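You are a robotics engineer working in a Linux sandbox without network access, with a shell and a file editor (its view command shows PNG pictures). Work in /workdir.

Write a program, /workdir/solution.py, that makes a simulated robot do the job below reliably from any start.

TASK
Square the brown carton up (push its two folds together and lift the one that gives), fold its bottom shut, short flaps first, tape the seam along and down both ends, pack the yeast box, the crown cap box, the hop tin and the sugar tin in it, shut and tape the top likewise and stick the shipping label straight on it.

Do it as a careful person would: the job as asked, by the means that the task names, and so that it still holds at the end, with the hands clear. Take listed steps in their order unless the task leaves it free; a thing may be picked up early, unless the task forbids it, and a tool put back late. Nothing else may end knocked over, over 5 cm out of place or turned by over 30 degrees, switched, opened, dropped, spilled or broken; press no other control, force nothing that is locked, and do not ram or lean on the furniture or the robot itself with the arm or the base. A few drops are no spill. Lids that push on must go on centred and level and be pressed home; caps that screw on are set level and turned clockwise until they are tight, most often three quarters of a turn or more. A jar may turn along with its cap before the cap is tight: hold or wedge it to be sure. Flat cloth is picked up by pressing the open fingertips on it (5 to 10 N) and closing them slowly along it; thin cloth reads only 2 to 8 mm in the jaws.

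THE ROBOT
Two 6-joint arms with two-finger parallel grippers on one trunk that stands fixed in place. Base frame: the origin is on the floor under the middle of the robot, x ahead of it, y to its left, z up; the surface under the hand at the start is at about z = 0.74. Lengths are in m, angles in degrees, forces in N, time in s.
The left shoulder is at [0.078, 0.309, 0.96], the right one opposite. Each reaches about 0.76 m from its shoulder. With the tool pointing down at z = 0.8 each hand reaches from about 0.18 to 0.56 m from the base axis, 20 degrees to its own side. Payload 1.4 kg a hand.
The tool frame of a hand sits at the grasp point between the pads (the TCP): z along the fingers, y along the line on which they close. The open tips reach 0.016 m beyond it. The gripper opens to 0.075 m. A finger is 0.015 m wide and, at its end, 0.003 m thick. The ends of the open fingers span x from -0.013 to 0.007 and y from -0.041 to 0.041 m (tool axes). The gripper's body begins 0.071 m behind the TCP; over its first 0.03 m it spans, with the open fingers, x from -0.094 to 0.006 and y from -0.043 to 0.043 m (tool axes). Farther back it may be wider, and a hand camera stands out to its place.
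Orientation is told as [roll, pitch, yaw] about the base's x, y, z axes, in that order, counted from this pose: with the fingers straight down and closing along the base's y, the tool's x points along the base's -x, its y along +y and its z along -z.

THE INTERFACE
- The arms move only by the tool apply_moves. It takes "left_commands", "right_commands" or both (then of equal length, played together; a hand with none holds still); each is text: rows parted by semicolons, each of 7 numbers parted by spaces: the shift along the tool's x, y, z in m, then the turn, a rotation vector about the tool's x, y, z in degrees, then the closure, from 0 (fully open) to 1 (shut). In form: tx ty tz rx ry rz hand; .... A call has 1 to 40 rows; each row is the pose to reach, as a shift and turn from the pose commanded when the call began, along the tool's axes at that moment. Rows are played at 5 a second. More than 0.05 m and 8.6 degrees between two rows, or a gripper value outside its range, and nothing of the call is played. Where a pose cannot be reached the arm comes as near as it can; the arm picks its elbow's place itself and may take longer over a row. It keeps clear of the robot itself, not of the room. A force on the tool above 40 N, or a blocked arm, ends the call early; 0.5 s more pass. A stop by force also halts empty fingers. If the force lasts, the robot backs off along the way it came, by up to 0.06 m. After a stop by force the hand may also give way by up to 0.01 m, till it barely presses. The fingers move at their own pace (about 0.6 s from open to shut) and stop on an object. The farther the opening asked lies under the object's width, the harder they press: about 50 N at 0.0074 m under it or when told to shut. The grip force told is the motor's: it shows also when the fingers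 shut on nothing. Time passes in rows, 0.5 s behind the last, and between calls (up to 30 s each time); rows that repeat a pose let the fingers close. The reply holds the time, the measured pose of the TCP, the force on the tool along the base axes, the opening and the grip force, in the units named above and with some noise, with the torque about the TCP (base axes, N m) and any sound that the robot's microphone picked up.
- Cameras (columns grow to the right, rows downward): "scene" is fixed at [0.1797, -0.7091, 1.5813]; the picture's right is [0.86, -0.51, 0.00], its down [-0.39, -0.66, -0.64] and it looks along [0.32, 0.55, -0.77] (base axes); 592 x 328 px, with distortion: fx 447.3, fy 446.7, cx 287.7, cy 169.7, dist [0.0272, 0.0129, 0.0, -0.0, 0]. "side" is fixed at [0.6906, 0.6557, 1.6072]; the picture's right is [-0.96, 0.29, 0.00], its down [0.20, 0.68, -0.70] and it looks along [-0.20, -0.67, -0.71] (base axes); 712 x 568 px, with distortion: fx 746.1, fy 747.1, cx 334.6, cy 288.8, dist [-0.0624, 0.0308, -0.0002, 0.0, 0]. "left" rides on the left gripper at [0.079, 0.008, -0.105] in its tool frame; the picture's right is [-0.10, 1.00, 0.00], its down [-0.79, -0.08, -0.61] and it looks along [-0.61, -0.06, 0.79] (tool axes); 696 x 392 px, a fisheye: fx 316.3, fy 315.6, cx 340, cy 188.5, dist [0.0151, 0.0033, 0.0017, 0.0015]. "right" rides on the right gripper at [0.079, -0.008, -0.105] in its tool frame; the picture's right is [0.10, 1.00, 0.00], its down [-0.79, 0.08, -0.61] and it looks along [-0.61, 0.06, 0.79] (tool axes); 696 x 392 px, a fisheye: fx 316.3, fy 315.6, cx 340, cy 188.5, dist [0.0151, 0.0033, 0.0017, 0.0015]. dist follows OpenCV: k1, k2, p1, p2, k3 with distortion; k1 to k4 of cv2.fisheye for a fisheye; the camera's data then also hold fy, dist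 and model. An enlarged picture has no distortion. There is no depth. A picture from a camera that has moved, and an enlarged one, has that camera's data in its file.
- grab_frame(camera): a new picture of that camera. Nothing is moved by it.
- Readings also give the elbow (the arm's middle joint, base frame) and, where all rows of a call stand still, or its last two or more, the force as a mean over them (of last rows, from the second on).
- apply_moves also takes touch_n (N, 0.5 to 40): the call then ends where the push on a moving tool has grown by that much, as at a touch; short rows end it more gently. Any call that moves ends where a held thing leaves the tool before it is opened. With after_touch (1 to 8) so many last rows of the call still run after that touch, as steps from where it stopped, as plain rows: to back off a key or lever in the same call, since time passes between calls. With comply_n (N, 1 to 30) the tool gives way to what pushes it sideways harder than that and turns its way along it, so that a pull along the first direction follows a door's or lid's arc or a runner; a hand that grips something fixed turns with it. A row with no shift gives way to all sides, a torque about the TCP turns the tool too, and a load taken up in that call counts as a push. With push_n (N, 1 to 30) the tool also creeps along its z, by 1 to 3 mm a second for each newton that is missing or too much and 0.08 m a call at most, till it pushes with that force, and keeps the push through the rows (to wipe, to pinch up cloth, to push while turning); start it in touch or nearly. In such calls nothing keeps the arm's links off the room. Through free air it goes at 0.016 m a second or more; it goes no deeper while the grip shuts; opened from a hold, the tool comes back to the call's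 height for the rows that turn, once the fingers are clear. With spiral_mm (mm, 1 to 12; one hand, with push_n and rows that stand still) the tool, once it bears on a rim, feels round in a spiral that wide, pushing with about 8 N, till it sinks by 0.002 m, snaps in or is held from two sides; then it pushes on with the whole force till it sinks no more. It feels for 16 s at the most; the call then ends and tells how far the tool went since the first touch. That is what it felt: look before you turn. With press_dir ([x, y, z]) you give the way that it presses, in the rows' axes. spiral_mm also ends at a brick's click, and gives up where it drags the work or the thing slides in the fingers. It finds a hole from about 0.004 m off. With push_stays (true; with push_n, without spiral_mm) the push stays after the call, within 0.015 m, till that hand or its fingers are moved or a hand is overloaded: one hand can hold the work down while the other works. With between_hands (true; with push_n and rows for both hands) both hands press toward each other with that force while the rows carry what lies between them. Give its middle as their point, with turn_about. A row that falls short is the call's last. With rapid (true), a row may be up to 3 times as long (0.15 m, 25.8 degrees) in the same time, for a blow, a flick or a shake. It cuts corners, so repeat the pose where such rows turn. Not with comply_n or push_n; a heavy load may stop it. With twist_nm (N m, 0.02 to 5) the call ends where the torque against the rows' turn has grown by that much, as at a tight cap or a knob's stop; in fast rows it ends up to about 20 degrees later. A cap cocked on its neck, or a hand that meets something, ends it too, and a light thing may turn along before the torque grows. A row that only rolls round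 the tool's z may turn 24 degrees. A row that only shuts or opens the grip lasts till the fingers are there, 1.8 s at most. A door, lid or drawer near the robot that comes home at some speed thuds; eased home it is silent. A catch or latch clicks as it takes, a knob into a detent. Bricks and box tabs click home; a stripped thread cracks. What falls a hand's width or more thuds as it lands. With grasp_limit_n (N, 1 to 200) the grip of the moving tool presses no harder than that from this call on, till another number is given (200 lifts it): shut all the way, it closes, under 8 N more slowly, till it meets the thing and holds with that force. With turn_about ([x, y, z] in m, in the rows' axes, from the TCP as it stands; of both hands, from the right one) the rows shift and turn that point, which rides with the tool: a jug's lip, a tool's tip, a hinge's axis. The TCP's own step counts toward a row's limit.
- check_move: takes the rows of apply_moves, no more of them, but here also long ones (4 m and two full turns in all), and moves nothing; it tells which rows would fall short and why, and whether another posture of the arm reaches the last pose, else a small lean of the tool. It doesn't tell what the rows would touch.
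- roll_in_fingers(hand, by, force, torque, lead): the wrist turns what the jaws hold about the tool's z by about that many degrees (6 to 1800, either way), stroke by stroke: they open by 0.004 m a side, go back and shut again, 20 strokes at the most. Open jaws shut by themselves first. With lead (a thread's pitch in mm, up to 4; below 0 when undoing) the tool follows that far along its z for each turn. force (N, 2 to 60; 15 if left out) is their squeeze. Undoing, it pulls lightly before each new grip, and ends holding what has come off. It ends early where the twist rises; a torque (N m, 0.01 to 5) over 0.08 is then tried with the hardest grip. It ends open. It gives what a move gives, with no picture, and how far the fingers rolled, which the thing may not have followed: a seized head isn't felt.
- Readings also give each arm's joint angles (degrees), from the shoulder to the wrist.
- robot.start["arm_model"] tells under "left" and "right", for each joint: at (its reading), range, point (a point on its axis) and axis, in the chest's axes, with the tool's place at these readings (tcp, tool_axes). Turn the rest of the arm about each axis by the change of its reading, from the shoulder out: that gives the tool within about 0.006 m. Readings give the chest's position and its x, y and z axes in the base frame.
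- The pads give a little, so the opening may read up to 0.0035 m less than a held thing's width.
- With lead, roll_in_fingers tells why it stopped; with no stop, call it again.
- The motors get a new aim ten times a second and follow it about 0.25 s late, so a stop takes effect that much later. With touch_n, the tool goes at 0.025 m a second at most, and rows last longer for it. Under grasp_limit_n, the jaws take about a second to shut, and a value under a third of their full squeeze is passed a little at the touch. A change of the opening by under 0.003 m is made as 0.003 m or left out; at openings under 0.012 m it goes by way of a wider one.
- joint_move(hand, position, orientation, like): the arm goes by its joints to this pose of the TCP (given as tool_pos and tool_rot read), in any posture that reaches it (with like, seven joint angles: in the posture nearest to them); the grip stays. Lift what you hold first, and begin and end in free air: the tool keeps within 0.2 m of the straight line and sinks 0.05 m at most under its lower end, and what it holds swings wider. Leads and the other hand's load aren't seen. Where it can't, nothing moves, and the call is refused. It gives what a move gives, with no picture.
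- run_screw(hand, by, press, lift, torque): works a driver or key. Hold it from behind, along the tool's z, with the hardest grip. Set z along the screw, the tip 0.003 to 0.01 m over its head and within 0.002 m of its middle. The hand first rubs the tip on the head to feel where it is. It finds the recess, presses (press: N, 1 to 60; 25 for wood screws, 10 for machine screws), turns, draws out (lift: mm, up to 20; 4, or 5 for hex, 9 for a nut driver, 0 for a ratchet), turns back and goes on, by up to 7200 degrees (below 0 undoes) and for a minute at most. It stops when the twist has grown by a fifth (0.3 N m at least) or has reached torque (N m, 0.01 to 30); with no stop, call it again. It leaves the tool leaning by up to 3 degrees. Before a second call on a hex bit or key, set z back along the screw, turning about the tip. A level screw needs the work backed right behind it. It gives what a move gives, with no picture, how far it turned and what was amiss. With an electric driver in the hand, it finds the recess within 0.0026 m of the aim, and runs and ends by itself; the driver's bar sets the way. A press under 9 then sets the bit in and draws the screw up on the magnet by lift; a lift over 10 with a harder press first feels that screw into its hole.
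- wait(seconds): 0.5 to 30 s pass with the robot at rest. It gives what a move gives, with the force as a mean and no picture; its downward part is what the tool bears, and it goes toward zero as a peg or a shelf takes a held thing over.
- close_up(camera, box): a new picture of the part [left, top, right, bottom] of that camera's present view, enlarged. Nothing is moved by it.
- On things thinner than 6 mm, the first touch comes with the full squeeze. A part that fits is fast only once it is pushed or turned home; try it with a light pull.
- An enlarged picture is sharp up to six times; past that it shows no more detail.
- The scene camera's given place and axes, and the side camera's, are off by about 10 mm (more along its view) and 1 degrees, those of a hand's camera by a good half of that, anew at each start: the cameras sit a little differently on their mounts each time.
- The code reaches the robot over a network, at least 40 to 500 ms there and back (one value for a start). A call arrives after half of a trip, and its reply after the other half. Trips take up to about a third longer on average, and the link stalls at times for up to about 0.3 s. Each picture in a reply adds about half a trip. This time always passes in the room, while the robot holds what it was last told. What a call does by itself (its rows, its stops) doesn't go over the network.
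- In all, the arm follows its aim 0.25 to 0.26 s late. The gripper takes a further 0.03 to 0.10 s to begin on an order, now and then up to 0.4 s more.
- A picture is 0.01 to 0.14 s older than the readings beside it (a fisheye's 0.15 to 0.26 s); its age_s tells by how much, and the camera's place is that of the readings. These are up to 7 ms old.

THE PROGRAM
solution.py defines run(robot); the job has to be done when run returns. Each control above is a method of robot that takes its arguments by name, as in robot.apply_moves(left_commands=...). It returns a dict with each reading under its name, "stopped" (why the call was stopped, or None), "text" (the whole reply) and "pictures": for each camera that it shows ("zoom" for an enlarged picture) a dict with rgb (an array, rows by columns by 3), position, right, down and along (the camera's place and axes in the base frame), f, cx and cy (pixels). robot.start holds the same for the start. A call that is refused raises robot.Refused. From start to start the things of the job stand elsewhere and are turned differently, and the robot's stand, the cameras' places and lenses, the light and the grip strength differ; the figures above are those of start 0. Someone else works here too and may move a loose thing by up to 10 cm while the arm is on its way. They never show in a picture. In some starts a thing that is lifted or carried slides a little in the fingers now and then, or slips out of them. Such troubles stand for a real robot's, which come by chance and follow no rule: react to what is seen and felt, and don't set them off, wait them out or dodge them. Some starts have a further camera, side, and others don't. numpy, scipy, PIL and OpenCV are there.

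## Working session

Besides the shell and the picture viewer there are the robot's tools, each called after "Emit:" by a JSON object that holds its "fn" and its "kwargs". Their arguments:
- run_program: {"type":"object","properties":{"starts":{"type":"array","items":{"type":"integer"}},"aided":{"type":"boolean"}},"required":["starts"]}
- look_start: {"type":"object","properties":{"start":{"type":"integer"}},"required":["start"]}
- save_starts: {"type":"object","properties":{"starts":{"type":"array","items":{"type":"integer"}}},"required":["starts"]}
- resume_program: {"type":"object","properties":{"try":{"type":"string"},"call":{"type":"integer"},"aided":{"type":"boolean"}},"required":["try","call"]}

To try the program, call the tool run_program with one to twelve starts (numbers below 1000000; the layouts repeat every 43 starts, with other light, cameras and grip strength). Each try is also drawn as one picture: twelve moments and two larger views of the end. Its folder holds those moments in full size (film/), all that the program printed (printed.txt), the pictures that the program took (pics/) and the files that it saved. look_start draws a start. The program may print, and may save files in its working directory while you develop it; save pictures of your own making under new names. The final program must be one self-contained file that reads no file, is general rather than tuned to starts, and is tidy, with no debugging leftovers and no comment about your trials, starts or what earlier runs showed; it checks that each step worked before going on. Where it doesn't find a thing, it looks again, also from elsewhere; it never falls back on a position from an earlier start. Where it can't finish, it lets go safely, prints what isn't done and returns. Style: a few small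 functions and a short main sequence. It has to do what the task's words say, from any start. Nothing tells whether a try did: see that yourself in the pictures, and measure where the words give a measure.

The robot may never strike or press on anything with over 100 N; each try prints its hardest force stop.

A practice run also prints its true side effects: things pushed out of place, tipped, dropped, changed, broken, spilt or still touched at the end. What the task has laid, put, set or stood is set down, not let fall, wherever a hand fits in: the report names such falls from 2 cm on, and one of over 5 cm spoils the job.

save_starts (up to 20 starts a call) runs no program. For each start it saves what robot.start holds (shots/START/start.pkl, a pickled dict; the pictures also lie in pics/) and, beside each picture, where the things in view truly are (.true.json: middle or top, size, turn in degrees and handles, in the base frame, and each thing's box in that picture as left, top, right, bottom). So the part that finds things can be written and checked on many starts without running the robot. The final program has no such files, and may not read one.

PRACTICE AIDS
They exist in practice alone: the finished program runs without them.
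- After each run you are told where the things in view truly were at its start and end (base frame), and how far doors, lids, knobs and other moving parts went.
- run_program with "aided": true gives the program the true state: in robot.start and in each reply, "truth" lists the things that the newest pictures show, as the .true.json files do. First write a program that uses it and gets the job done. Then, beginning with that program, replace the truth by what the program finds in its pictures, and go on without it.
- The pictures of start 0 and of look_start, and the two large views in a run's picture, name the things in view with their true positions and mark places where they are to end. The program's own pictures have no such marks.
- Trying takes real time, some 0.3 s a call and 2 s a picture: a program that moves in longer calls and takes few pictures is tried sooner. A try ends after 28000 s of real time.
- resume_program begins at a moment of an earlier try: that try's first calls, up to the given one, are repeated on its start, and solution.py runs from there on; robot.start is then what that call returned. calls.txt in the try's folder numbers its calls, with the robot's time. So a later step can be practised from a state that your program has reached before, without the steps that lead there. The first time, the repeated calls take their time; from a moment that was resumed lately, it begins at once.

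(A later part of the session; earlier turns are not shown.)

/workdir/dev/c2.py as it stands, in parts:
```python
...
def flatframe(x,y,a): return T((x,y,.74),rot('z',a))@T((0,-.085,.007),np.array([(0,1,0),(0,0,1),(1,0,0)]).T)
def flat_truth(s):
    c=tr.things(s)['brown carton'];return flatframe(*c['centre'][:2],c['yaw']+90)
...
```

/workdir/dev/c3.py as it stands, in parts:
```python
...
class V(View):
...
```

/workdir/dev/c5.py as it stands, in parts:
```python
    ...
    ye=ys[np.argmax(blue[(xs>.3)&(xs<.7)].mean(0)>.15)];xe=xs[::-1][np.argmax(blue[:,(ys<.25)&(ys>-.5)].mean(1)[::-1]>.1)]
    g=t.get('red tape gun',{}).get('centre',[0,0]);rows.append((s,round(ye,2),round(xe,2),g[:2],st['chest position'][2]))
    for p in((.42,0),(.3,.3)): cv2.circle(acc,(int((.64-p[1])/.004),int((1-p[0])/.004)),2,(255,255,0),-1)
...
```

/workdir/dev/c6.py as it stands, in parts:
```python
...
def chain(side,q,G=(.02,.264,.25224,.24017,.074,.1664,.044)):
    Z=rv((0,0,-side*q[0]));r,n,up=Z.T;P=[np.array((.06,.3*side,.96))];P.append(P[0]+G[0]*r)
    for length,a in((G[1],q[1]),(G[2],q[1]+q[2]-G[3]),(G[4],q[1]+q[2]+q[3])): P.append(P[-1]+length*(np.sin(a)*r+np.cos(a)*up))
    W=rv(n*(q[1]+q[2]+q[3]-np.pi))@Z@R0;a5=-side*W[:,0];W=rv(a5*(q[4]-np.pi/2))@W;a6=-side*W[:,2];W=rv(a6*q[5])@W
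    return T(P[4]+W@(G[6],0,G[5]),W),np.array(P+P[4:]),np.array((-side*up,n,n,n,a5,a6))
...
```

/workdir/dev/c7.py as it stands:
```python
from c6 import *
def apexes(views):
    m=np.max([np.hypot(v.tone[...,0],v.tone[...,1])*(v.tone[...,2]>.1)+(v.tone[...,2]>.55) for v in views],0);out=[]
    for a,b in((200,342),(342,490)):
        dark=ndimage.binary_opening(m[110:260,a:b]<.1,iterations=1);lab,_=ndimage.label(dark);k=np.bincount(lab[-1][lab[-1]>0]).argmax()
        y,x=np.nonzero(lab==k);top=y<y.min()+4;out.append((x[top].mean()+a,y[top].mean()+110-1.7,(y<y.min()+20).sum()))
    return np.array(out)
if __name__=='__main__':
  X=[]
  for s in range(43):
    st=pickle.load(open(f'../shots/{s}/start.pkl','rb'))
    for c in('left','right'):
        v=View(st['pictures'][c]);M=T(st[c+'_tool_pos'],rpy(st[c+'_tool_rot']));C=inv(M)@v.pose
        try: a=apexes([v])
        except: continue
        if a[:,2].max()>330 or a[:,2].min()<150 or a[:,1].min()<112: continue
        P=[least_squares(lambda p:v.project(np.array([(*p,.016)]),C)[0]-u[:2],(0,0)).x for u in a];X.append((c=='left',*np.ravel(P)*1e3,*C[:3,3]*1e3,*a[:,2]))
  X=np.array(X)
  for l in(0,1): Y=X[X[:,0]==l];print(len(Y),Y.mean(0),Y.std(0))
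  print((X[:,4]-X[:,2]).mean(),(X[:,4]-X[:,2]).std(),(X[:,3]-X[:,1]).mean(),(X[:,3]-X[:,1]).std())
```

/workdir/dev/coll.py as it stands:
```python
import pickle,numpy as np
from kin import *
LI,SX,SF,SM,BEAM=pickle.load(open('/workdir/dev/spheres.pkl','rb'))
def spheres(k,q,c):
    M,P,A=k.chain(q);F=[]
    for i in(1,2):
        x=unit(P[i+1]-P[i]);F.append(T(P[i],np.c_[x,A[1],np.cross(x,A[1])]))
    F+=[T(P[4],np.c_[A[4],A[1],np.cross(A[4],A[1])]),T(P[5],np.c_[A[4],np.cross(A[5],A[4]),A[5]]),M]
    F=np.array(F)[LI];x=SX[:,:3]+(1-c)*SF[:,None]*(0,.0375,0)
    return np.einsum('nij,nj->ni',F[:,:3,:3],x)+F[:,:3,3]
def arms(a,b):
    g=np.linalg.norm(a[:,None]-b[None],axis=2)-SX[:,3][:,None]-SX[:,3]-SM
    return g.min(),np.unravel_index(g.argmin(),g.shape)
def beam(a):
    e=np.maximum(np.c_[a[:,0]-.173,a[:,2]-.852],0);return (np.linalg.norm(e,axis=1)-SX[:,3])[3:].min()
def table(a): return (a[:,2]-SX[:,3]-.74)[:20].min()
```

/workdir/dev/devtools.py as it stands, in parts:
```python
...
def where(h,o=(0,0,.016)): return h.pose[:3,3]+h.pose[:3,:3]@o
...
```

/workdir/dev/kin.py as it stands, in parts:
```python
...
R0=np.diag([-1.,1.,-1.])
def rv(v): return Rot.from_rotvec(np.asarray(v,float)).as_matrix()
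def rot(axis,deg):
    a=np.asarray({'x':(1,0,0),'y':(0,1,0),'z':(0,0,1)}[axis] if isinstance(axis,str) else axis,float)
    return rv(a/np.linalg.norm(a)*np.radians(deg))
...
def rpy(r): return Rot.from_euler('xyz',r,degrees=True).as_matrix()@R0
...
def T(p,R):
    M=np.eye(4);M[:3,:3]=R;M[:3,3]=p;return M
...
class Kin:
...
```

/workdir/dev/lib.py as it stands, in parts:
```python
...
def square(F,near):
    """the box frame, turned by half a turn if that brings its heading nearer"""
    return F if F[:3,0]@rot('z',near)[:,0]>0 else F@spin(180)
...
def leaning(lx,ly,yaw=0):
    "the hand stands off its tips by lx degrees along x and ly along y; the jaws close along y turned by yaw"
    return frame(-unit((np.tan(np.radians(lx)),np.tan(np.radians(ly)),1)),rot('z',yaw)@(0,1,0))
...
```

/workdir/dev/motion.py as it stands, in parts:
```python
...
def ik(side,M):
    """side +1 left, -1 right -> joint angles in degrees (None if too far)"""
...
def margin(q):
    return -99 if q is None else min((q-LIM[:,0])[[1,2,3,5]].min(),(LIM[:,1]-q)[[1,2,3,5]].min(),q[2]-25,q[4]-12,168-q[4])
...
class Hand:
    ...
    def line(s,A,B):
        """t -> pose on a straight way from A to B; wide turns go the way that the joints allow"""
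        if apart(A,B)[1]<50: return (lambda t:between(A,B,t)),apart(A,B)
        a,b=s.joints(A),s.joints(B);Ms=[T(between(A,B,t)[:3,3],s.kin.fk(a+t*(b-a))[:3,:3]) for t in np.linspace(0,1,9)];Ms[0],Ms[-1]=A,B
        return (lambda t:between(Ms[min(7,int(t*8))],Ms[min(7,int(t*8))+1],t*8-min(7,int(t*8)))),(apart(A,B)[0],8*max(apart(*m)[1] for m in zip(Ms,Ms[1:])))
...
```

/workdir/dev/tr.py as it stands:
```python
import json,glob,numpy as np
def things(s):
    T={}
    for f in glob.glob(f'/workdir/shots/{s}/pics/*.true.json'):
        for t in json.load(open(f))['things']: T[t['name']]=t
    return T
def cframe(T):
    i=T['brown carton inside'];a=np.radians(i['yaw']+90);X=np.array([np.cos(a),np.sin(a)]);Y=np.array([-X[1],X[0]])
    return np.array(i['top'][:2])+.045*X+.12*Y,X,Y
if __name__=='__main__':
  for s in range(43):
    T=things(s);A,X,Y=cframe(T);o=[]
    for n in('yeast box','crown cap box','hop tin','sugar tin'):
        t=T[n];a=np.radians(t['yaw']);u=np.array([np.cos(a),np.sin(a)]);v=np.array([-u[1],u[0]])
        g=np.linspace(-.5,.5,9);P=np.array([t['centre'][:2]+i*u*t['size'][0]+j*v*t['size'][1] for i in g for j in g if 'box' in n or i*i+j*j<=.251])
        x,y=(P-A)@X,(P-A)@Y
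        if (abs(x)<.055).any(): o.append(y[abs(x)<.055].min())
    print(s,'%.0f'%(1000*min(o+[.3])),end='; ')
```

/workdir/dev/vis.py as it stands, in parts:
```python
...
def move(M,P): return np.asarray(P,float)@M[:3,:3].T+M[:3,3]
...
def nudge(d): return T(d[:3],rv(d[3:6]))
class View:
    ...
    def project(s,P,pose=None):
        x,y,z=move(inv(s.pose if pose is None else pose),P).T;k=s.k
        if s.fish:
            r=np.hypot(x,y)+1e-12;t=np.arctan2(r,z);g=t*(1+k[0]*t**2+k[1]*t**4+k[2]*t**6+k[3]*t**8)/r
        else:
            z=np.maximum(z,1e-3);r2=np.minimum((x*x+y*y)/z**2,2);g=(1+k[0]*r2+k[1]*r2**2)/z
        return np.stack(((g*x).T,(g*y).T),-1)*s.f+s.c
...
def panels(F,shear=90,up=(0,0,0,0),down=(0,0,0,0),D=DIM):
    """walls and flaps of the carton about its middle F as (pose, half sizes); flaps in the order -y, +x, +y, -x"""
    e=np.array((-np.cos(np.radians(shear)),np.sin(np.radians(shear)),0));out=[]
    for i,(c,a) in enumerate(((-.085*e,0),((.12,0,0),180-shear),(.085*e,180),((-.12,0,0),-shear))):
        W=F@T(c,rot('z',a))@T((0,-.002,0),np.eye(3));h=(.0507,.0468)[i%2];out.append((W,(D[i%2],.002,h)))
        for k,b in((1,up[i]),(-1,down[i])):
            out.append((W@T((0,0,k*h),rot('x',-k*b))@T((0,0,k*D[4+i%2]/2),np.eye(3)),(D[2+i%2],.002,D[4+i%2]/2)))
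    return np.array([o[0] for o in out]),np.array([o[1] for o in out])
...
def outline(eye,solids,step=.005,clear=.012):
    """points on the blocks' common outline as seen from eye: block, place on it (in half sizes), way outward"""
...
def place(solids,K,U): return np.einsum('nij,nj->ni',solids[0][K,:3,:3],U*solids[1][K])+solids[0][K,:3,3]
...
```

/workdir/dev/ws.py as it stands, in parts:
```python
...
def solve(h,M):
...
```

```bash
cd /workdir/dev; cat > c8.py <<'E'
from c7 import *
from c3 import V
D=pickle.load(open('c2.pkl','rb'))
MASS=np.array((1.3,1.,.45,.4,.7))
def torques(M,P,A,m=MASS):
    pts=np.array([(P[1]+P[2])/2,(P[2]+P[3])/2,(P[3]+P[4])/2,P[4],P[4]+.06*M[:3,2]+.01*M[:3,0]])
    return np.array([np.cross(pts[max(j-1,0):]-P[j],np.outer(m[max(j-1,0):],(0,0,-9.8))).sum(0)@A[j] for j in range(6)])
def load(s):
    st=pickle.load(open(f'../shots/{s}/start.pkl','rb'));H={}
    for side,c in((1,'left'),(-1,'right')):
        O=[dict(o) for o in D[s] if len(o['K'])>125 and o['left']==(side>0) and 'h.' not in o['f']]
        for o in O: o.update(v=V(o['p']),tau=torques(*chain(side,o['q'])))
        vs=[View(st['pictures'][c]),View(pickle.load(open(glob.glob(f'../runs/060_start{s}/*_{c}o.pkl')[0],'rb'))[0])]
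        H[side]=dict(O=O,C=inv(O[0]['M'])@O[0]['C0'],a=apexes(vs))
    return H
def true(side,q,x,flex,tau=None):
    tau=torques(*chain(side,q)) if tau is None else tau
    S=T((.06,.3*side,.96),np.eye(3));return S@nudge(x[12:18])@inv(S)@chain(side,q+x[:6]+flex[:6]*tau+flex[6:]*np.tanh(tau/.05))[0]
d=np.pi/180;SD=np.array((.3*d,.7*d,.7*d,2.5*d,2*d,4*d,.005,.005,.01,.7*d,.7*d,.7*d,.012,.008,.005,.4*d,.4*d,.4*d));MU=np.zeros(18);MU[16]=-d
def resid(side,h,x,flex,S,O=None):
    C=h['C']@nudge(x[6:12]);r=[]
    for o in O or h['O']:
        K=o['K'][::3];r.append((((o['v'].project(place(S,K,o['U'][::3]),true(side,o['q'],x,flex,o['tau'])@C)-o['uv'][::3])*o['n'][::3]).sum(1))*.7)
    return np.r_[np.concatenate(r),(h['O'][0]['v'].project(np.array([(.005,-.039,.016),(.005,.039,.016)]),C)-h['a'][:,:2]).ravel(),(x-MU)/SD]
if __name__=='__main__':
  HH={s:load(s) for s in D};arms=[(s,k) for s in D for k in(1,-1)];SS={s:panels(flat_truth(s),2) for s in D}
  for s,k in arms: print(s,k,HH[s][k]['a'].ravel())
  flex=np.r_[np.array((0,.065,.05,.38,.8,.3))*d,np.zeros(6)];X={a:MU.copy() for a in arms}
  from scipy.sparse import lil_matrix
  f=lambda z:np.concatenate([resid(k,HH[s][k],z[12+18*i:][:18],z[:12],SS[s]) for i,(s,k) in enumerate(arms)]+[z[:12]/d])
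  z=np.r_[flex,np.tile(MU,8)];sc=np.r_[np.full(12,.1*d),np.tile(SD,8)]
  for it in range(5):
    r0=f(z);Jm=np.zeros((len(r0),len(z)));ns=np.cumsum([0]+[len(resid(k,HH[s][k],MU,flex,SS[s])) for s,k in arms])
    for j in range(12): e=np.zeros(len(z));e[j]=1e-6;Jm[:,j]=(f(z+e)-r0)/1e-6
    for j in range(18):
        e=np.zeros(len(z));e[12+j::18]=1e-6;g=(f(z+e)-r0)/1e-6
        for i in range(8): Jm[ns[i]:ns[i+1],12+18*i+j]=g[ns[i]:ns[i+1]]
    w=1/np.sqrt(1+(r0/(1.5 if it>1 else 30))**2);z-=np.linalg.lstsq(Jm*w[:,None],r0*w,rcond=None)[0]
  print('rms',np.sqrt(np.mean(f(z)**2))/.7,'flex',z[:6]/d,'lash',z[6:12]/d)
  U=np.where(SD>.02,1/d,1e3);U[[0,1,2,9,10,11,15,16,17]]=1/d
  for i,(s,k) in enumerate(arms):
    x=z[12+18*i:][:18];print(s,k,(x*U).round(1));E=[]
    for M in(T((.4,0,.8),R0),T((.35,.3*k,.78),R0),T((.45,.1*k,.95),rot('x',-30*k)@R0),T((.55,.3*k,.8),rot('y',-45)@R0),T((.3,.1*k,.85),rot('z',-90*k)@R0)):
        q=np.radians(ik(k,M));E.append((true(k,q,x,z[:12])[:3,3]-M[:3,3])*1e3)
    print('      tcp err',*np.round(E).astype(int))
  pickle.dump((z,arms),open('c8.pkl','wb'))
E
time python3 c8.py
```

```text
13 1 [253.16 174.07 308.   410.83 162.17 254.  ]
13 -1 [253.68 145.16 261.   424.68 160.25 246.  ]
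3 1 [245.68 165.16 315.   433.   149.18 255.  ]
3 -1 [247.52 139.11 270.   422.96 154.06 286.  ]
32 1 [250.95 148.16 277.   417.   137.3  262.  ]
32 -1 [249.21 155.01 270.   416.   169.1  256.  ]
2 1 [246.81 188.11 285.   421.86 177.37 174.  ]
2 -1 [255.   155.18 130.   425.   174.3  252.  ]
rms 0.668066115136512 flex [0.   0.07 0.08 0.35 0.95 4.55] lash [ 0.   -0.02  0.25  0.08  0.13 -0.22]
13 1 [  0.1   0.2   0.1  -0.6  -0.1  -5.2   3.3  -4.3 -19.3  -0.1   0.2  -0.1   1.4  -4.3   0.1  -0.2  -1.1  -0.1]
      tcp err [ 1  0 -3] [ 1 -2  0] [ 0 -1 -4] [-1 -3 -1] [ 5 -4 -1]
13 -1 [ 0.1  0.2  0.3 -0.8  0.9  7.   0.2  1.6 -0.  -0.3 -0.1 -0.3  1.  -3.1 -0.7  0.3 -1.5  0.2]
      tcp err [ 3  0 -3] [2 2 1] [0 1 0] [-1  3  2] [-3 -5  0]
3 1 [-0.  -0.2 -0.5  0.1 -0.3  1.5 -0.6  0.  12.   0.1  0.1 -0.1  0.  -0.1 -3.5 -0.1 -0.9  0.1]
      tcp err [ 1  0 -3] [ 2 -2  0] [-1  0 -1] [-1 -1 -1] [-1  0 -1]
3 -1 [ -0.2   0.2   0.1  -4.8  -2.4   5.7   1.    1.4   3.9  -1.    0.7   0.1 -16.7  -6.3   3.5  -0.3  -1.2  -0.4]
      tcp err [-3  7 -2] [1 1 2] [-2  2  6] [-5 -1 14] [-11   7  -2]
32 1 [  0.1   0.3  -0.7  -3.4   0.3  -1.1   0.1   5.1  -4.   -0.9   0.9  -0.6 -12.9   0.2   0.3  -0.2  -0.9  -0.2]
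      tcp err [-2 -9 -2] [ 4 -1  0] [-1 -4 -1] [-1 -2  9] [ -1 -12   0]
32 -1 [-0.2 -0.3  0.4  2.6 -1.1 -5.3  2.6 -0.5 -3.7  0.2  0.4  0.3 12.9  7.6 -4.2 -0.4 -1.3 -0.6]
      tcp err [  6 -11  -4] [-1  1  1] [ 2 -3 -4] [-1 -1 -8] [ 8 -6 -4]
2 1 [ -0.2  -0.8   0.5  -0.3  -2.4   2.3   3.2 -10.1   5.1   0.3  -0.   -0.4   1.    4.   -2.6   0.2  -1.2   0.4]
      tcp err [0 4 0] [ 0 -1  2] [-2  3  5] [-3  1  3] [-5  5 -2]
2 -1 [ 0.1 -0.  -0.2  2.1  0.1 -3.8 -1.1 -3.9 -3.  -0.   0.3 -0.3 10.4  3.1 -2.3  0.1 -1.   0.2]
      tcp err [ 2 -7 -2] [1 1 1] [ 0 -2 -4] [ 0  2 -7] [ 6 -4 -1]
real	0m3.467s
user	0m4.097s
sys	0m0.124s
```

```bash
cd /workdir/dev; cat > c9.py <<'E'
import c8
from c8 import *
HH={s:load(s) for s in D};arms=[(s,k) for s in D for k in(1,-1)];SS={s:panels(flat_truth(s),2) for s in D}
z,_=pickle.load(open('c8.pkl','rb'));flex=z[:12];G0=np.array((.02,.264,.25224,.24017,.074,.1664,.044))
def model(kind,side,o,x,e):
    q=o['q']+x[:6]+flex[:6]*o['tau']+flex[6:]*np.tanh(o['tau']/.05);S=T((.06,.3*side,.96),np.eye(3));B=S@nudge(x[12:18])@inv(S);G=G0
    if kind=='gain': q=q+e[:6]*(o['q']-np.radians((40,10,90,50,90,0)))
    if kind=='harm': q=q+e[:6]*np.sin(2*o['q'])+e[6:12]*np.cos(2*o['q'])
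    if kind=='flex': q=q+e[:6]*o['tau']*(1,.2,.2,1,3,10)+e[6:12]*np.tanh(o['tau']/.05)
    if kind=='link': G=G0+e[:7]*.3
    M=B@chain(side,q,G)[0]
    if kind=='affine': M[:3,3]+=e[:9].reshape(3,3)@(M[:3,3]-(.35,0,.9))
    if kind=='rotonly': M[:3,:3]=rv(e[:3])@M[:3,:3]
    return M
for kind in('none','gain','harm','flex','link','affine','rotonly','lens'):
    out=[];ee=[]
    for i,(s,k) in enumerate(arms):
        h=HH[s][k];S=SS[s];Ps=[place(S,o['K'][::3],o['U'][::3]) for o in h['O']];v=V(h['O'][0]['p']);f0,c0,k0=v.f.copy(),v.c.copy(),np.array(v.k)
        def f(y):
            x,e=y[:18],y[18:];C=h['C']@nudge(x[6:12])
            if kind=='lens': v.f=f0*(1+e[:2]);v.c=c0+300*e[2:4];v.k=k0+(e[4],0,0,0)
            return np.r_[np.concatenate([((v.project(P,model(kind,k,o,x,e)@C)-o['uv'][::3])*o['n'][::3]).sum(1) for o,P in zip(h['O'],Ps)]),(x-MU)/SD,e/.03]
        r=least_squares(f,np.r_[z[12+18*i:][:18],np.zeros(12)],x_scale=.01,max_nfev=4,loss='soft_l1');out.append(np.sqrt(np.mean(r.fun[:-30]**2)));ee.append(r.x[18:])
    print(kind,np.array(out),'\n   mean',np.mean(ee,0)/d,'\n   sd',np.std(ee,0)/d)
E
time python3 c9.py
```

```text
none [0.59 0.67 0.71 0.73 0.47 0.69 0.62 0.65] 
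   mean [0. 0. 0. 0. 0. 0. 0. 0. 0. 0. 0. 0.] 
   sd [0. 0. 0. 0. 0. 0. 0. 0. 0. 0. 0. 0.]
gain [0.56 0.62 0.67 0.69 0.43 0.68 0.61 0.6 ] 
   mean [-0.07 -0.07 -0.03  0.1   0.06 -0.01  0.    0.    0.    0.    0.    0.  ] 
   sd [0.13 0.22 0.11 0.17 0.17 0.04 0.   0.   0.   0.   0.   0.  ]
harm [0.53 0.6  0.67 0.63 0.41 0.67 0.6  0.49] 
   mean [-0.02 -0.04  0.09  0.02 -0.   -0.01  0.03  0.09  0.05 -0.04 -0.02 -0.03] 
   sd [0.11 0.12 0.08 0.12 0.1  0.08 0.08 0.09 0.1  0.07 0.05 0.07]
flex [0.58 0.62 0.69 0.64 0.44 0.66 0.6  0.58] 
   mean [ 0.    0.    0.02 -0.12 -0.08  0.92  0.   -0.01  0.05  0.02  0.01 -0.56] 
   sd [0.   0.1  0.15 0.18 0.2  0.59 0.   0.56 0.54 0.09 0.08 0.39]
link [0.57 0.64 0.68 0.69 0.45 0.69 0.62 0.62] 
   mean [ 0.04 -0.1  -0.1  -0.15  0.04  0.03  0.14  0.    0.    0.    0.    0.  ] 
   sd [0.16 0.13 0.11 0.41 0.21 0.66 0.61 0.   0.   0.   0.   0.  ]
affine [0.53 0.58 0.66 0.65 0.43 0.65 0.56 0.58] 
   mean [-0.11 -0.08  0.27  0.23 -0.11  0.11 -0.09 -0.09 -0.33  0.    0.    0.  ] 
   sd [0.22 0.21 0.1  0.2  0.22 0.19 0.16 0.27 0.13 0.   0.   0.  ]
rotonly [0.58 0.63 0.7  0.72 0.47 0.67 0.59 0.64] 
   mean [ 0.1  -0.15 -0.13  0.    0.    0.    0.    0.    0.    0.    0.    0.  ] 
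   sd [0.13 0.12 0.15 0.   0.   0.   0.   0.   0.   0.   0.   0.  ]
lens [0.58 0.64 0.69 0.71 0.46 0.68 0.6  0.6 ] 
   mean [ 0.23  0.19 -0.51  0.12 -0.03  0.    0.    0.    0.    0.    0.    0.  ] 
   sd [0.18 0.16 0.4  0.24 0.06 0.   0.   0.   0.   0.   0.   0.  ]
real	0m16.323s
user	0m30.932s
sys	0m0.064s
```

```bash
cd /workdir/dev
cat > c10.py <<'E'
from c2 import *
import json
rows=[]
for n in('yeast box','crown cap box','hop tin','sugar tin'):
  ims=[]
  for s in range(43):
    best=None
    for c in('left','right'):
        f=f'../shots/{s}/pics/000_{c}';t={t['name']:t for t in json.load(open(f+'.true.json'))['things']}.get(n,{})
        if 'box' in t and (best is None or np.prod(np.diff(np.reshape(t['box'],(2,2)),axis=0))>best[0]): best=(np.prod(np.diff(np.reshape(t['box'],(2,2)),axis=0)),f,t['box'])
    if best is None: ims.append(np.zeros((72,72,3),np.uint8));continue
    b=best[2];k=max(b[2]-b[0],b[3]-b[1])*.7;c=((b[0]+b[2])/2,(b[1]+b[3])/2);ims.append(np.array(Image.open(best[1]+'.png').crop((c[0]-k,c[1]-k,c[0]+k,c[1]+k)).resize((72,72),Image.LANCZOS)))
  ims.append(ims[0]*0);rows+=[np.hstack(ims[:22]),np.hstack(ims[22:])]
Image.fromarray(np.vstack(rows)).save('../m.png')
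E
python3 c10.py
```

```text
(no output)
```

View /workdir/m.png

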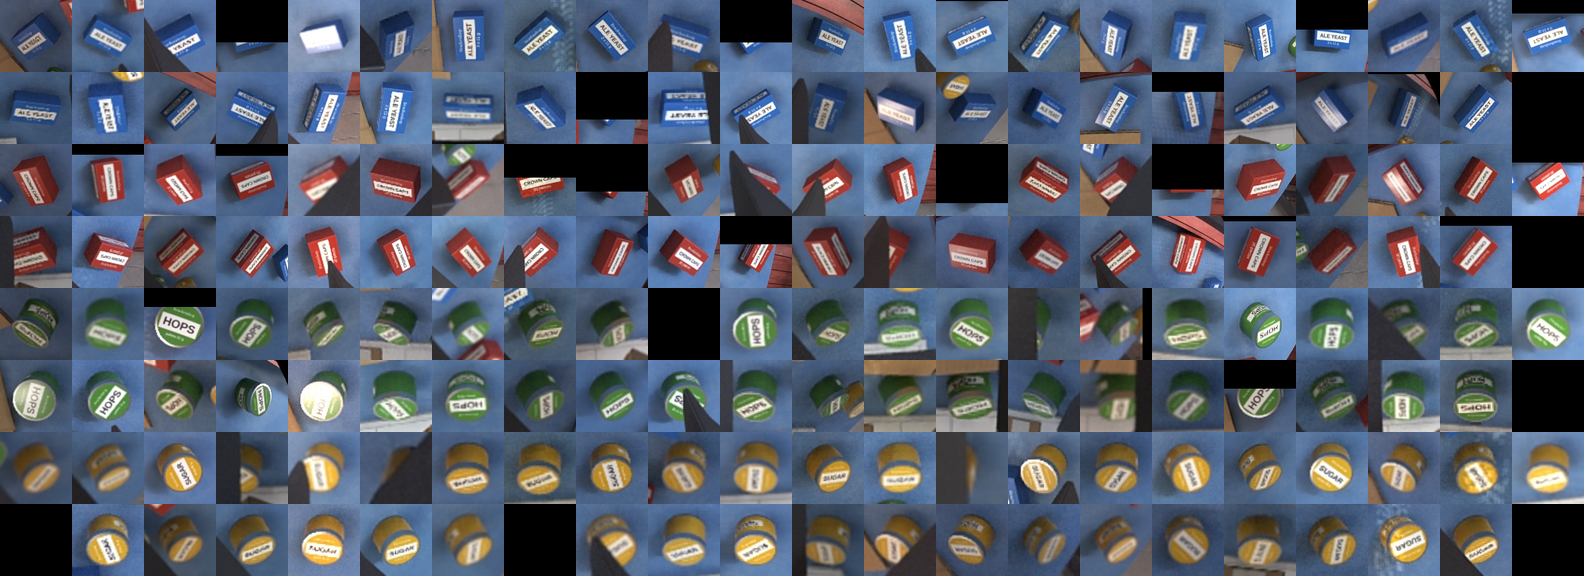

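```bash
cd /workdir/dev; cat > c11.py <<'E'
from c8 import *
import coll
HH={s:load(s) for s in D};arms=[(s,k) for s in D for k in(1,-1)];SS={s:panels(flat_truth(s),2) for s in D}
z,_=pickle.load(open('c8.pkl','rb'))
def sag(M,P,A,g):
    pts=np.array([(P[1]+P[2])/2,(P[2]+P[3])/2,P[4]+g[0]*M[:3,2]+g[1]*M[:3,0]]);W=np.outer((12,12,g[2]*100),(0,0,-1));first=(0,0,1,2,2,2)
    return np.radians((.07,.07,.07,.35,.35,.35))*[np.cross(pts[k:]-P[j],W[k:]).sum(0)@A[j] for j,k in enumerate(first)]
def f(y):
    r=[]
    for i,(s,k) in enumerate(arms):
        h=HH[s][k];x=y[3+18*i:][:18];C=h['C']@nudge(x[6:12]);S=T((.06,.3*k,.96),np.eye(3));B=S@nudge(x[12:18])@inv(S)
        r.append(np.r_[np.concatenate([((o['v'].project(o['P'],B@chain(k,o['q']+x[:6]+sag(*o['c'],y[:3]))[0]@C)-o['uv'][::3])*o['n'][::3]).sum(1) for o in h['O']]),(x-MU)/SD,(h['O'][0]['v'].project(np.array([(.005,-.039,.016),(.005,.039,.016)]),C)-h['a'][:,:2]).ravel()])
    return r
for s,k in arms:
    for o in HH[s][k]['O']: o['P']=place(SS[s],o['K'][::3],o['U'][::3]);o['c']=chain(k,o['q'])
y=np.r_[.08,.01,.12,z[12:]]
for it in range(4):
    R=f(y);r0=np.concatenate(R);ns=np.cumsum([0]+[len(r) for r in R]);Jm=np.zeros((len(r0),len(y)))
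    for j in range(3): e=np.zeros(len(y));e[j]=1e-6;Jm[:,j]=(np.concatenate(f(y+e))-r0)/1e-6
    for j in range(18):
        e=np.zeros(len(y));e[3+j::18]=1e-6;g=(np.concatenate(f(y+e))-r0)/1e-6
        for i in range(8): Jm[ns[i]:ns[i+1],3+18*i+j]=g[ns[i]:ns[i+1]]
    w=1/np.sqrt(1+(r0/1.5)**2);y-=np.linalg.lstsq(Jm*w[:,None],r0*w,rcond=None)[0]
print(y[:3].round(4).tolist(),np.sqrt(np.mean(r0**2)));U=np.full(18,1/d);U[[6,7,8,12,13,14]]=1e3;X=y[3:].reshape(8,18)*U;print(X.mean(0),X.std(0),sep='\n')
pickle.dump((y,arms),open('c11.pkl','wb'))
# greedy choice of postures (left arm; carton places of both arms, mirrored)
rng=np.random.default_rng(0);h=HH[13][1];v=h['O'][0]['v'];C0=h['C'];st=pickle.load(open('../shots/13/start.pkl','rb'));kin=Kin(st,'left')
places=[(.33,.17,0),(.51,-.1,20),(.35,-.2,-20),(.42,.02,0),(.45,.38,10),(.36,.3,-20)]
cand=[]
while len(cand)<260:
    p=rng.uniform((.25,.13,.88),(.48,.42,1.08));a=np.round(rng.uniform((-40,-45,-100),(40,15,60))/5)*5;M=T(p.round(2),rpy(a));q=ik(1,M)
    if margin(q)>10 and (coll.spheres(kin,np.radians(q),0)[:,1]-coll.SX[:,3]).min()>.025 and coll.beam(coll.spheres(kin,np.radians(q),0))>.03: cand.append((p.round(2),a,np.radians(q)))
def tp(q,x): S=T((.06,.3,.96),np.eye(3));return S@nudge(x[12:18])@inv(S)@chain(1,q+x[:6])[0]
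E=np.eye(18)*1e-6;I=np.zeros((len(cand),len(places),18,18))
for i,(p,a,q) in enumerate(cand):
    Cs=[tp(q,e)@C0@nudge(e[6:12]) for e in np.r_[E,0*E[:1]]]
    for j,pl in enumerate(places):
        S=panels(flatframe(*pl),2);K,Uu,N=outline(Cs[-1][:3,3],S,.02);P=place(S,K,Uu);uv=v.project(P,Cs[-1]);n=v.project(P+1e-3*N,Cs[-1])-uv;n/=np.linalg.norm(n,axis=1)[:,None]
        ok=(abs(uv[:,0]-345)<320)&(uv[:,1]>10)&(uv[:,1]<320)&~((uv[:,1]>150)&(abs(abs(uv[:,0]-340)-82-(uv[:,1]-150)*.33)<(uv[:,1]-150)*.4+8))
        if ok.sum()<8: continue
        Jm=np.array([((v.project(P,C)-uv)*n).sum(1)[ok] for C in Cs[:-1]]).T/1e-6
        I[i,j]=Jm.T@np.linalg.solve(.36*np.eye(ok.sum())+(.1*d)**2*Jm[:,:6]@Jm[:,:6].T,Jm)
tips=np.array([(.005,-.039,.016),(.005,.039,.016)]);Jt=np.array([(v.project(tips,C0@nudge(e[6:12]))-v.project(tips,C0)).ravel() for e in E]).T/1e-6
I0=np.diag(1/SD**2)+Jt.T@Jt/.7**2
W=[np.radians(ik(1,M)) for M in(T((.4,0,.8),R0),T((.35,.3,.78),R0),T((.45,.1,.95),rot('x',-30)@R0),T((.55,.3,.8),rot('y',-45)@R0),T((.3,.1,.85),rot('z',-90)@R0),T((.38,.08,.95),leaning(0,30,180)) if 0 else T((.38,.1,.88),rot('x',-60)@rot('z',90)@R0))]
Jw=np.array([np.concatenate([move(tp(q,e),(0,0,.08))-move(tp(q,0*e),(0,0,.08)) for q in W]) for e in E]).T/1e-6
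def cost(s): return [np.sqrt(np.trace(Jw@np.linalg.solve(I0+I[s,j].sum(0),Jw.T))/len(W))*1e3 for j in range(len(places))]
for n in(4,6,8):
    s=list(range(n))
    for _ in range(2):
        for k in range(n): s[k]=min(range(len(cand)),key=lambda c:np.mean(np.square(cost(s[:k]+[c]+s[k+1:]))))
    print(n,np.array(cost(s)))
    if n==6:
        for c in s: print(*cand[c][:2],np.degrees(cand[c][2]).round())
E
time python3 c11.py
```

```text
[0.2223, -0.0009, 0.049] 0.7328807027483196
[-0.02  0.3   0.09 -0.47 -0.58  0.18  1.42 -0.89 -1.57 -0.29  0.19 -0.04 -0.81  0.47 -1.87 -0.1  -1.08 -0.08]
[0.13 0.34 0.39 2.32 1.16 4.52 1.51 4.19 8.59 0.47 0.36 0.2  9.71 4.43 2.64 0.23 0.18 0.32]
4 [1.79 1.84 2.02 1.57 1.87 1.82]
6 [1.41 1.44 1.63 1.24 1.51 1.49]
[0.34 0.28 0.9 ] [-15. -45. -75.] [ -13.   18.  109.   73.   46. -102.]
[0.31 0.4  0.9 ] [ 20. -45. -60.] [-41. -13. 141.  34.  44. -85.]
[0.33 0.27 0.89] [-30.   5.  10.] [-11.  17. 112.  56.  60.  -1.]
[0.36 0.16 0.89] [-10.   5. -25.] [21. 30. 88. 67. 80. -4.]
[0.27 0.21 0.9 ] [ 35. -45. -45.] [ 49. -37. 161.  13. 128.   4.]
[0.27 0.15 1.05] [ 10. -15. -75.] [ 41. -10.  97.  74.  90. -33.]
8 [1.11 1.27 1.41 1.09 1.39 1.28]
real	0m10.967s
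user	0m11.541s
sys	0m0.112s
```

```bash
cd /workdir; df -h . | tail -1; du -sh runs; ls runs/060_start13 | grep -v '^s[0-9]'; ls runs/060_start13/pics | head -8; head -5 runs/060_start13/calls.txt | cut -c1-200; cat runs/060_start13/printed.txt | head; python3 -c "import black" ; python3 --version; grep -h -o "stopped in row.*\|stopped:.*\|heard.*" runs/0*/log.txt | sed 's/[-0-9.]\+/N/g' | sort | uniq -c | sort -rn | head -20 | cut -c1-260
```

```text
/dev/vda        252G  3.9G   78G   5% /
1.7G	runs
calls.txt
film
film.png
log.txt
pics
printed.txt
solution.py
000_left.json
000_left.png
000_right.json
000_right.png
000_scene.json
000_scene.png
000_side.json
000_side.png
1 3.2 s apply_moves
2 3.6 s grab_frame
3 8.6 s apply_moves
4 9.0 s grab_frame
5 11.2 s apply_moves
Python 3.13.15
     24 heard: rip
      7 heard: snap
      5 heard: snap, rip
      4 stopped in row N (right hand): the force on the tool passed its limit at N N (the readings are from after the stop); the commanded pose is now the measured one
      4 heard: rip, rip, rip, rip
      3 stopped in row N (right hand): the force on the tool changed by as much as was asked; the commanded pose now lies on the row's line, as far along as the tool got
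      2 stopped in row N (left hand): the force on the tool passed its limit at N N (the readings are from after the stop); the commanded pose is now the measured one
      2 stopped in row N (left hand): the force on the tool changed by as much as was asked; the commanded pose now lies on the row's line, as far along as the tool got
      2 heard: snap, rip, rip
      2 heard: rip, rip, rip
      2 heard: rip, rip
      1 stopped in row N (right hand): the force on the tool changed by as much as was asked; the commanded pose now lies on the row's lin
      1 stopped in row N (left hand): the arm was blocked (hand on something outside); the commanded pose is now the measured oneTraceback (most recent call last):
  File "<string>", line 1, in <module>
    import black
ModuleNotFoundError: No module named 'black'
```

```bash
cd /workdir/dev; cat > c12.py <<'E'
from c6 import *
def tilted(th): return rot('y',-th)@rot('z',180)@R0
for s in range(43):
    t=tr.things(s);o=[]
    for n in('yeast box','crown cap box','hop tin','sugar tin'):
        g=t[n];yaws=range(0,360,15) if 'tin' in n else(g['yaw'],g['yaw']+180)
        def best(side,ths,lean=(0,)): return max((min(margin(ik(side,T((*g['centre'][:2],.74+g['size'][2]-.008+dz),rot('z',a)@rot('x',l)@tilted(th)))) for dz in(0,.04)),th,l) for a in yaws for th in ths for l in lean)
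        b=best(1,(0,15,-15,30,-30,-45))
        if b[0]<8: o.append('%s %s y%d L%.0f lean:%s R%.0f'%(n[:4],g['centre'][:2],g['yaw'],b[0],np.round(best(1,(0,15,-15,30,-30,-45),(-20,20))),best(-1,(0,15,-15,30,-30,-45))[0]))
    if o: print(s,*o)
print([(s,*np.round(tr.things(s)['shipping label']['centre'][:2],2).tolist()) for s in range(43)])
E
python3 c12.py
```

```text
27 hop  [0.671, 0.009] y14 L-41 lean:[ 14. -45.  20.] R-50
28 yeas [0.725, 0.022] y-97 L-99 lean:[-99  30  20] R-99
31 yeas [0.582, 0.192] y-99 L-99 lean:[ 41.  15. -20.] R-99
35 hop  [0.675, 0.014] y-61 L-41 lean:[ 13. -45.  20.] R-59
36 hop  [0.629, -0.077] y76 L-42 lean:[  8. -45. -20.] R45
42 hop  [0.61, -0.149] y-78 L-99 lean:[-99  30  20] R62
[(0, 0.68, -0.42), (1, 0.68, -0.27), (2, 0.6, -0.32), (3, 0.52, -0.28), (4, 0.67, -0.39), (5, 0.66, -0.38), (6, 0.8, -0.19), (7, 0.68, -0.34), (8, 0.56, -0.33), (9, 0.71, -0.3), (10, 0.64, -0.32), (11, 0.62, -0.38), (12, 0.66, -0.28), (13, 0.55, -0.45), (14, 0.72, -0.35), (15, 0.65, -0.33), (16, 0.64, -0.38), (17, 0.69, -0.4), (18, 0.68, -0.42), (19, 0.65, -0.44), (20, 0.72, -0.36), (21, 0.66, -0.46), (22, 0.56, -0.33), (23, 0.65, -0.36), (24, 0.65, -0.48), (25, 0.61, -0.43), (26, 0.67, -0.25), (27, 0.66, -0.43), (28, 0.67, -0.38), (29, 0.68, -0.27), (30, 0.52, -0.33), (31, 0.73, -0.32), (32, 0.64, -0.25), (33, 0.6, -0.27), (34, 0.66, -0.25), (35, 0.68, -0.35), (36, 0.62, -0.48), (37, 0.74, -0.25), (38, 0.56, -0.33), (39, 0.66, -0.27), (40, 0.64, -0.37), (41, 0.56, -0.43), (42, 0.69, -0.41)]
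```

```bash
cd /workdir/dev; cat > c13.py <<'E'
from c2 import *
import json
W=np.zeros((700,1400,3),np.uint8);rng=np.random.default_rng(0)
def plot(t,c):
    for (w,g,l),col in zip(t,c): cv2.circle(W,(int(700+w*900),int(350-g*1000)),1,tuple(int(x) for x in col*255./max(col.max(),1)),-1)
for s in range(43):
  for c in('left','right','scene'):
    f=f'../shots/{s}/pics/000_{c}';p=json.load(open(f+'.json'));p['rgb']=np.array(Image.open(f+'.png').convert('RGB'));v=View(p)
    flat=ndimage.maximum_filter(v.tone,(3,3,1))-ndimage.minimum_filter(v.tone,(3,3,1));flat=(flat[...,:2].max(2)<.05)&(v.tone[...,2]>.12)
    for t in json.load(open(f+'.true.json'))['things']:
        if 'box' in t and t['name'] in('yeast box','crown cap box','hop tin','sugar tin','red tape gun','brown carton back wall','shipping label'):
            b=t['box'];m=np.zeros_like(flat);m[max(0,b[1]-5):b[3]+5,max(0,b[0]-5):b[2]+5]=1;i=np.flatnonzero(m&flat)
            if len(i): i=rng.choice(i,60);plot(v.tone.reshape(-1,3)[i],v.rgb.reshape(-1,3)[i])
for w in np.arange(-.7,.71,.1): cv2.line(W,(int(700+w*900),0),(int(700+w*900),700),(60,60,60));cv2.putText(W,'%.1f'%w,(int(700+w*900),12),0,.4,(255,255,255))
for g in np.arange(-.3,.31,.1): cv2.line(W,(0,int(350-g*1000)),(1400,int(350-g*1000)),(60,60,60));cv2.putText(W,'%.1f'%g,(0,int(350-g*1000)),0,.4,(255,255,255))
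Image.fromarray(W).save('../m.png')
E
python3 c13.py
```

```text
(no output)
```

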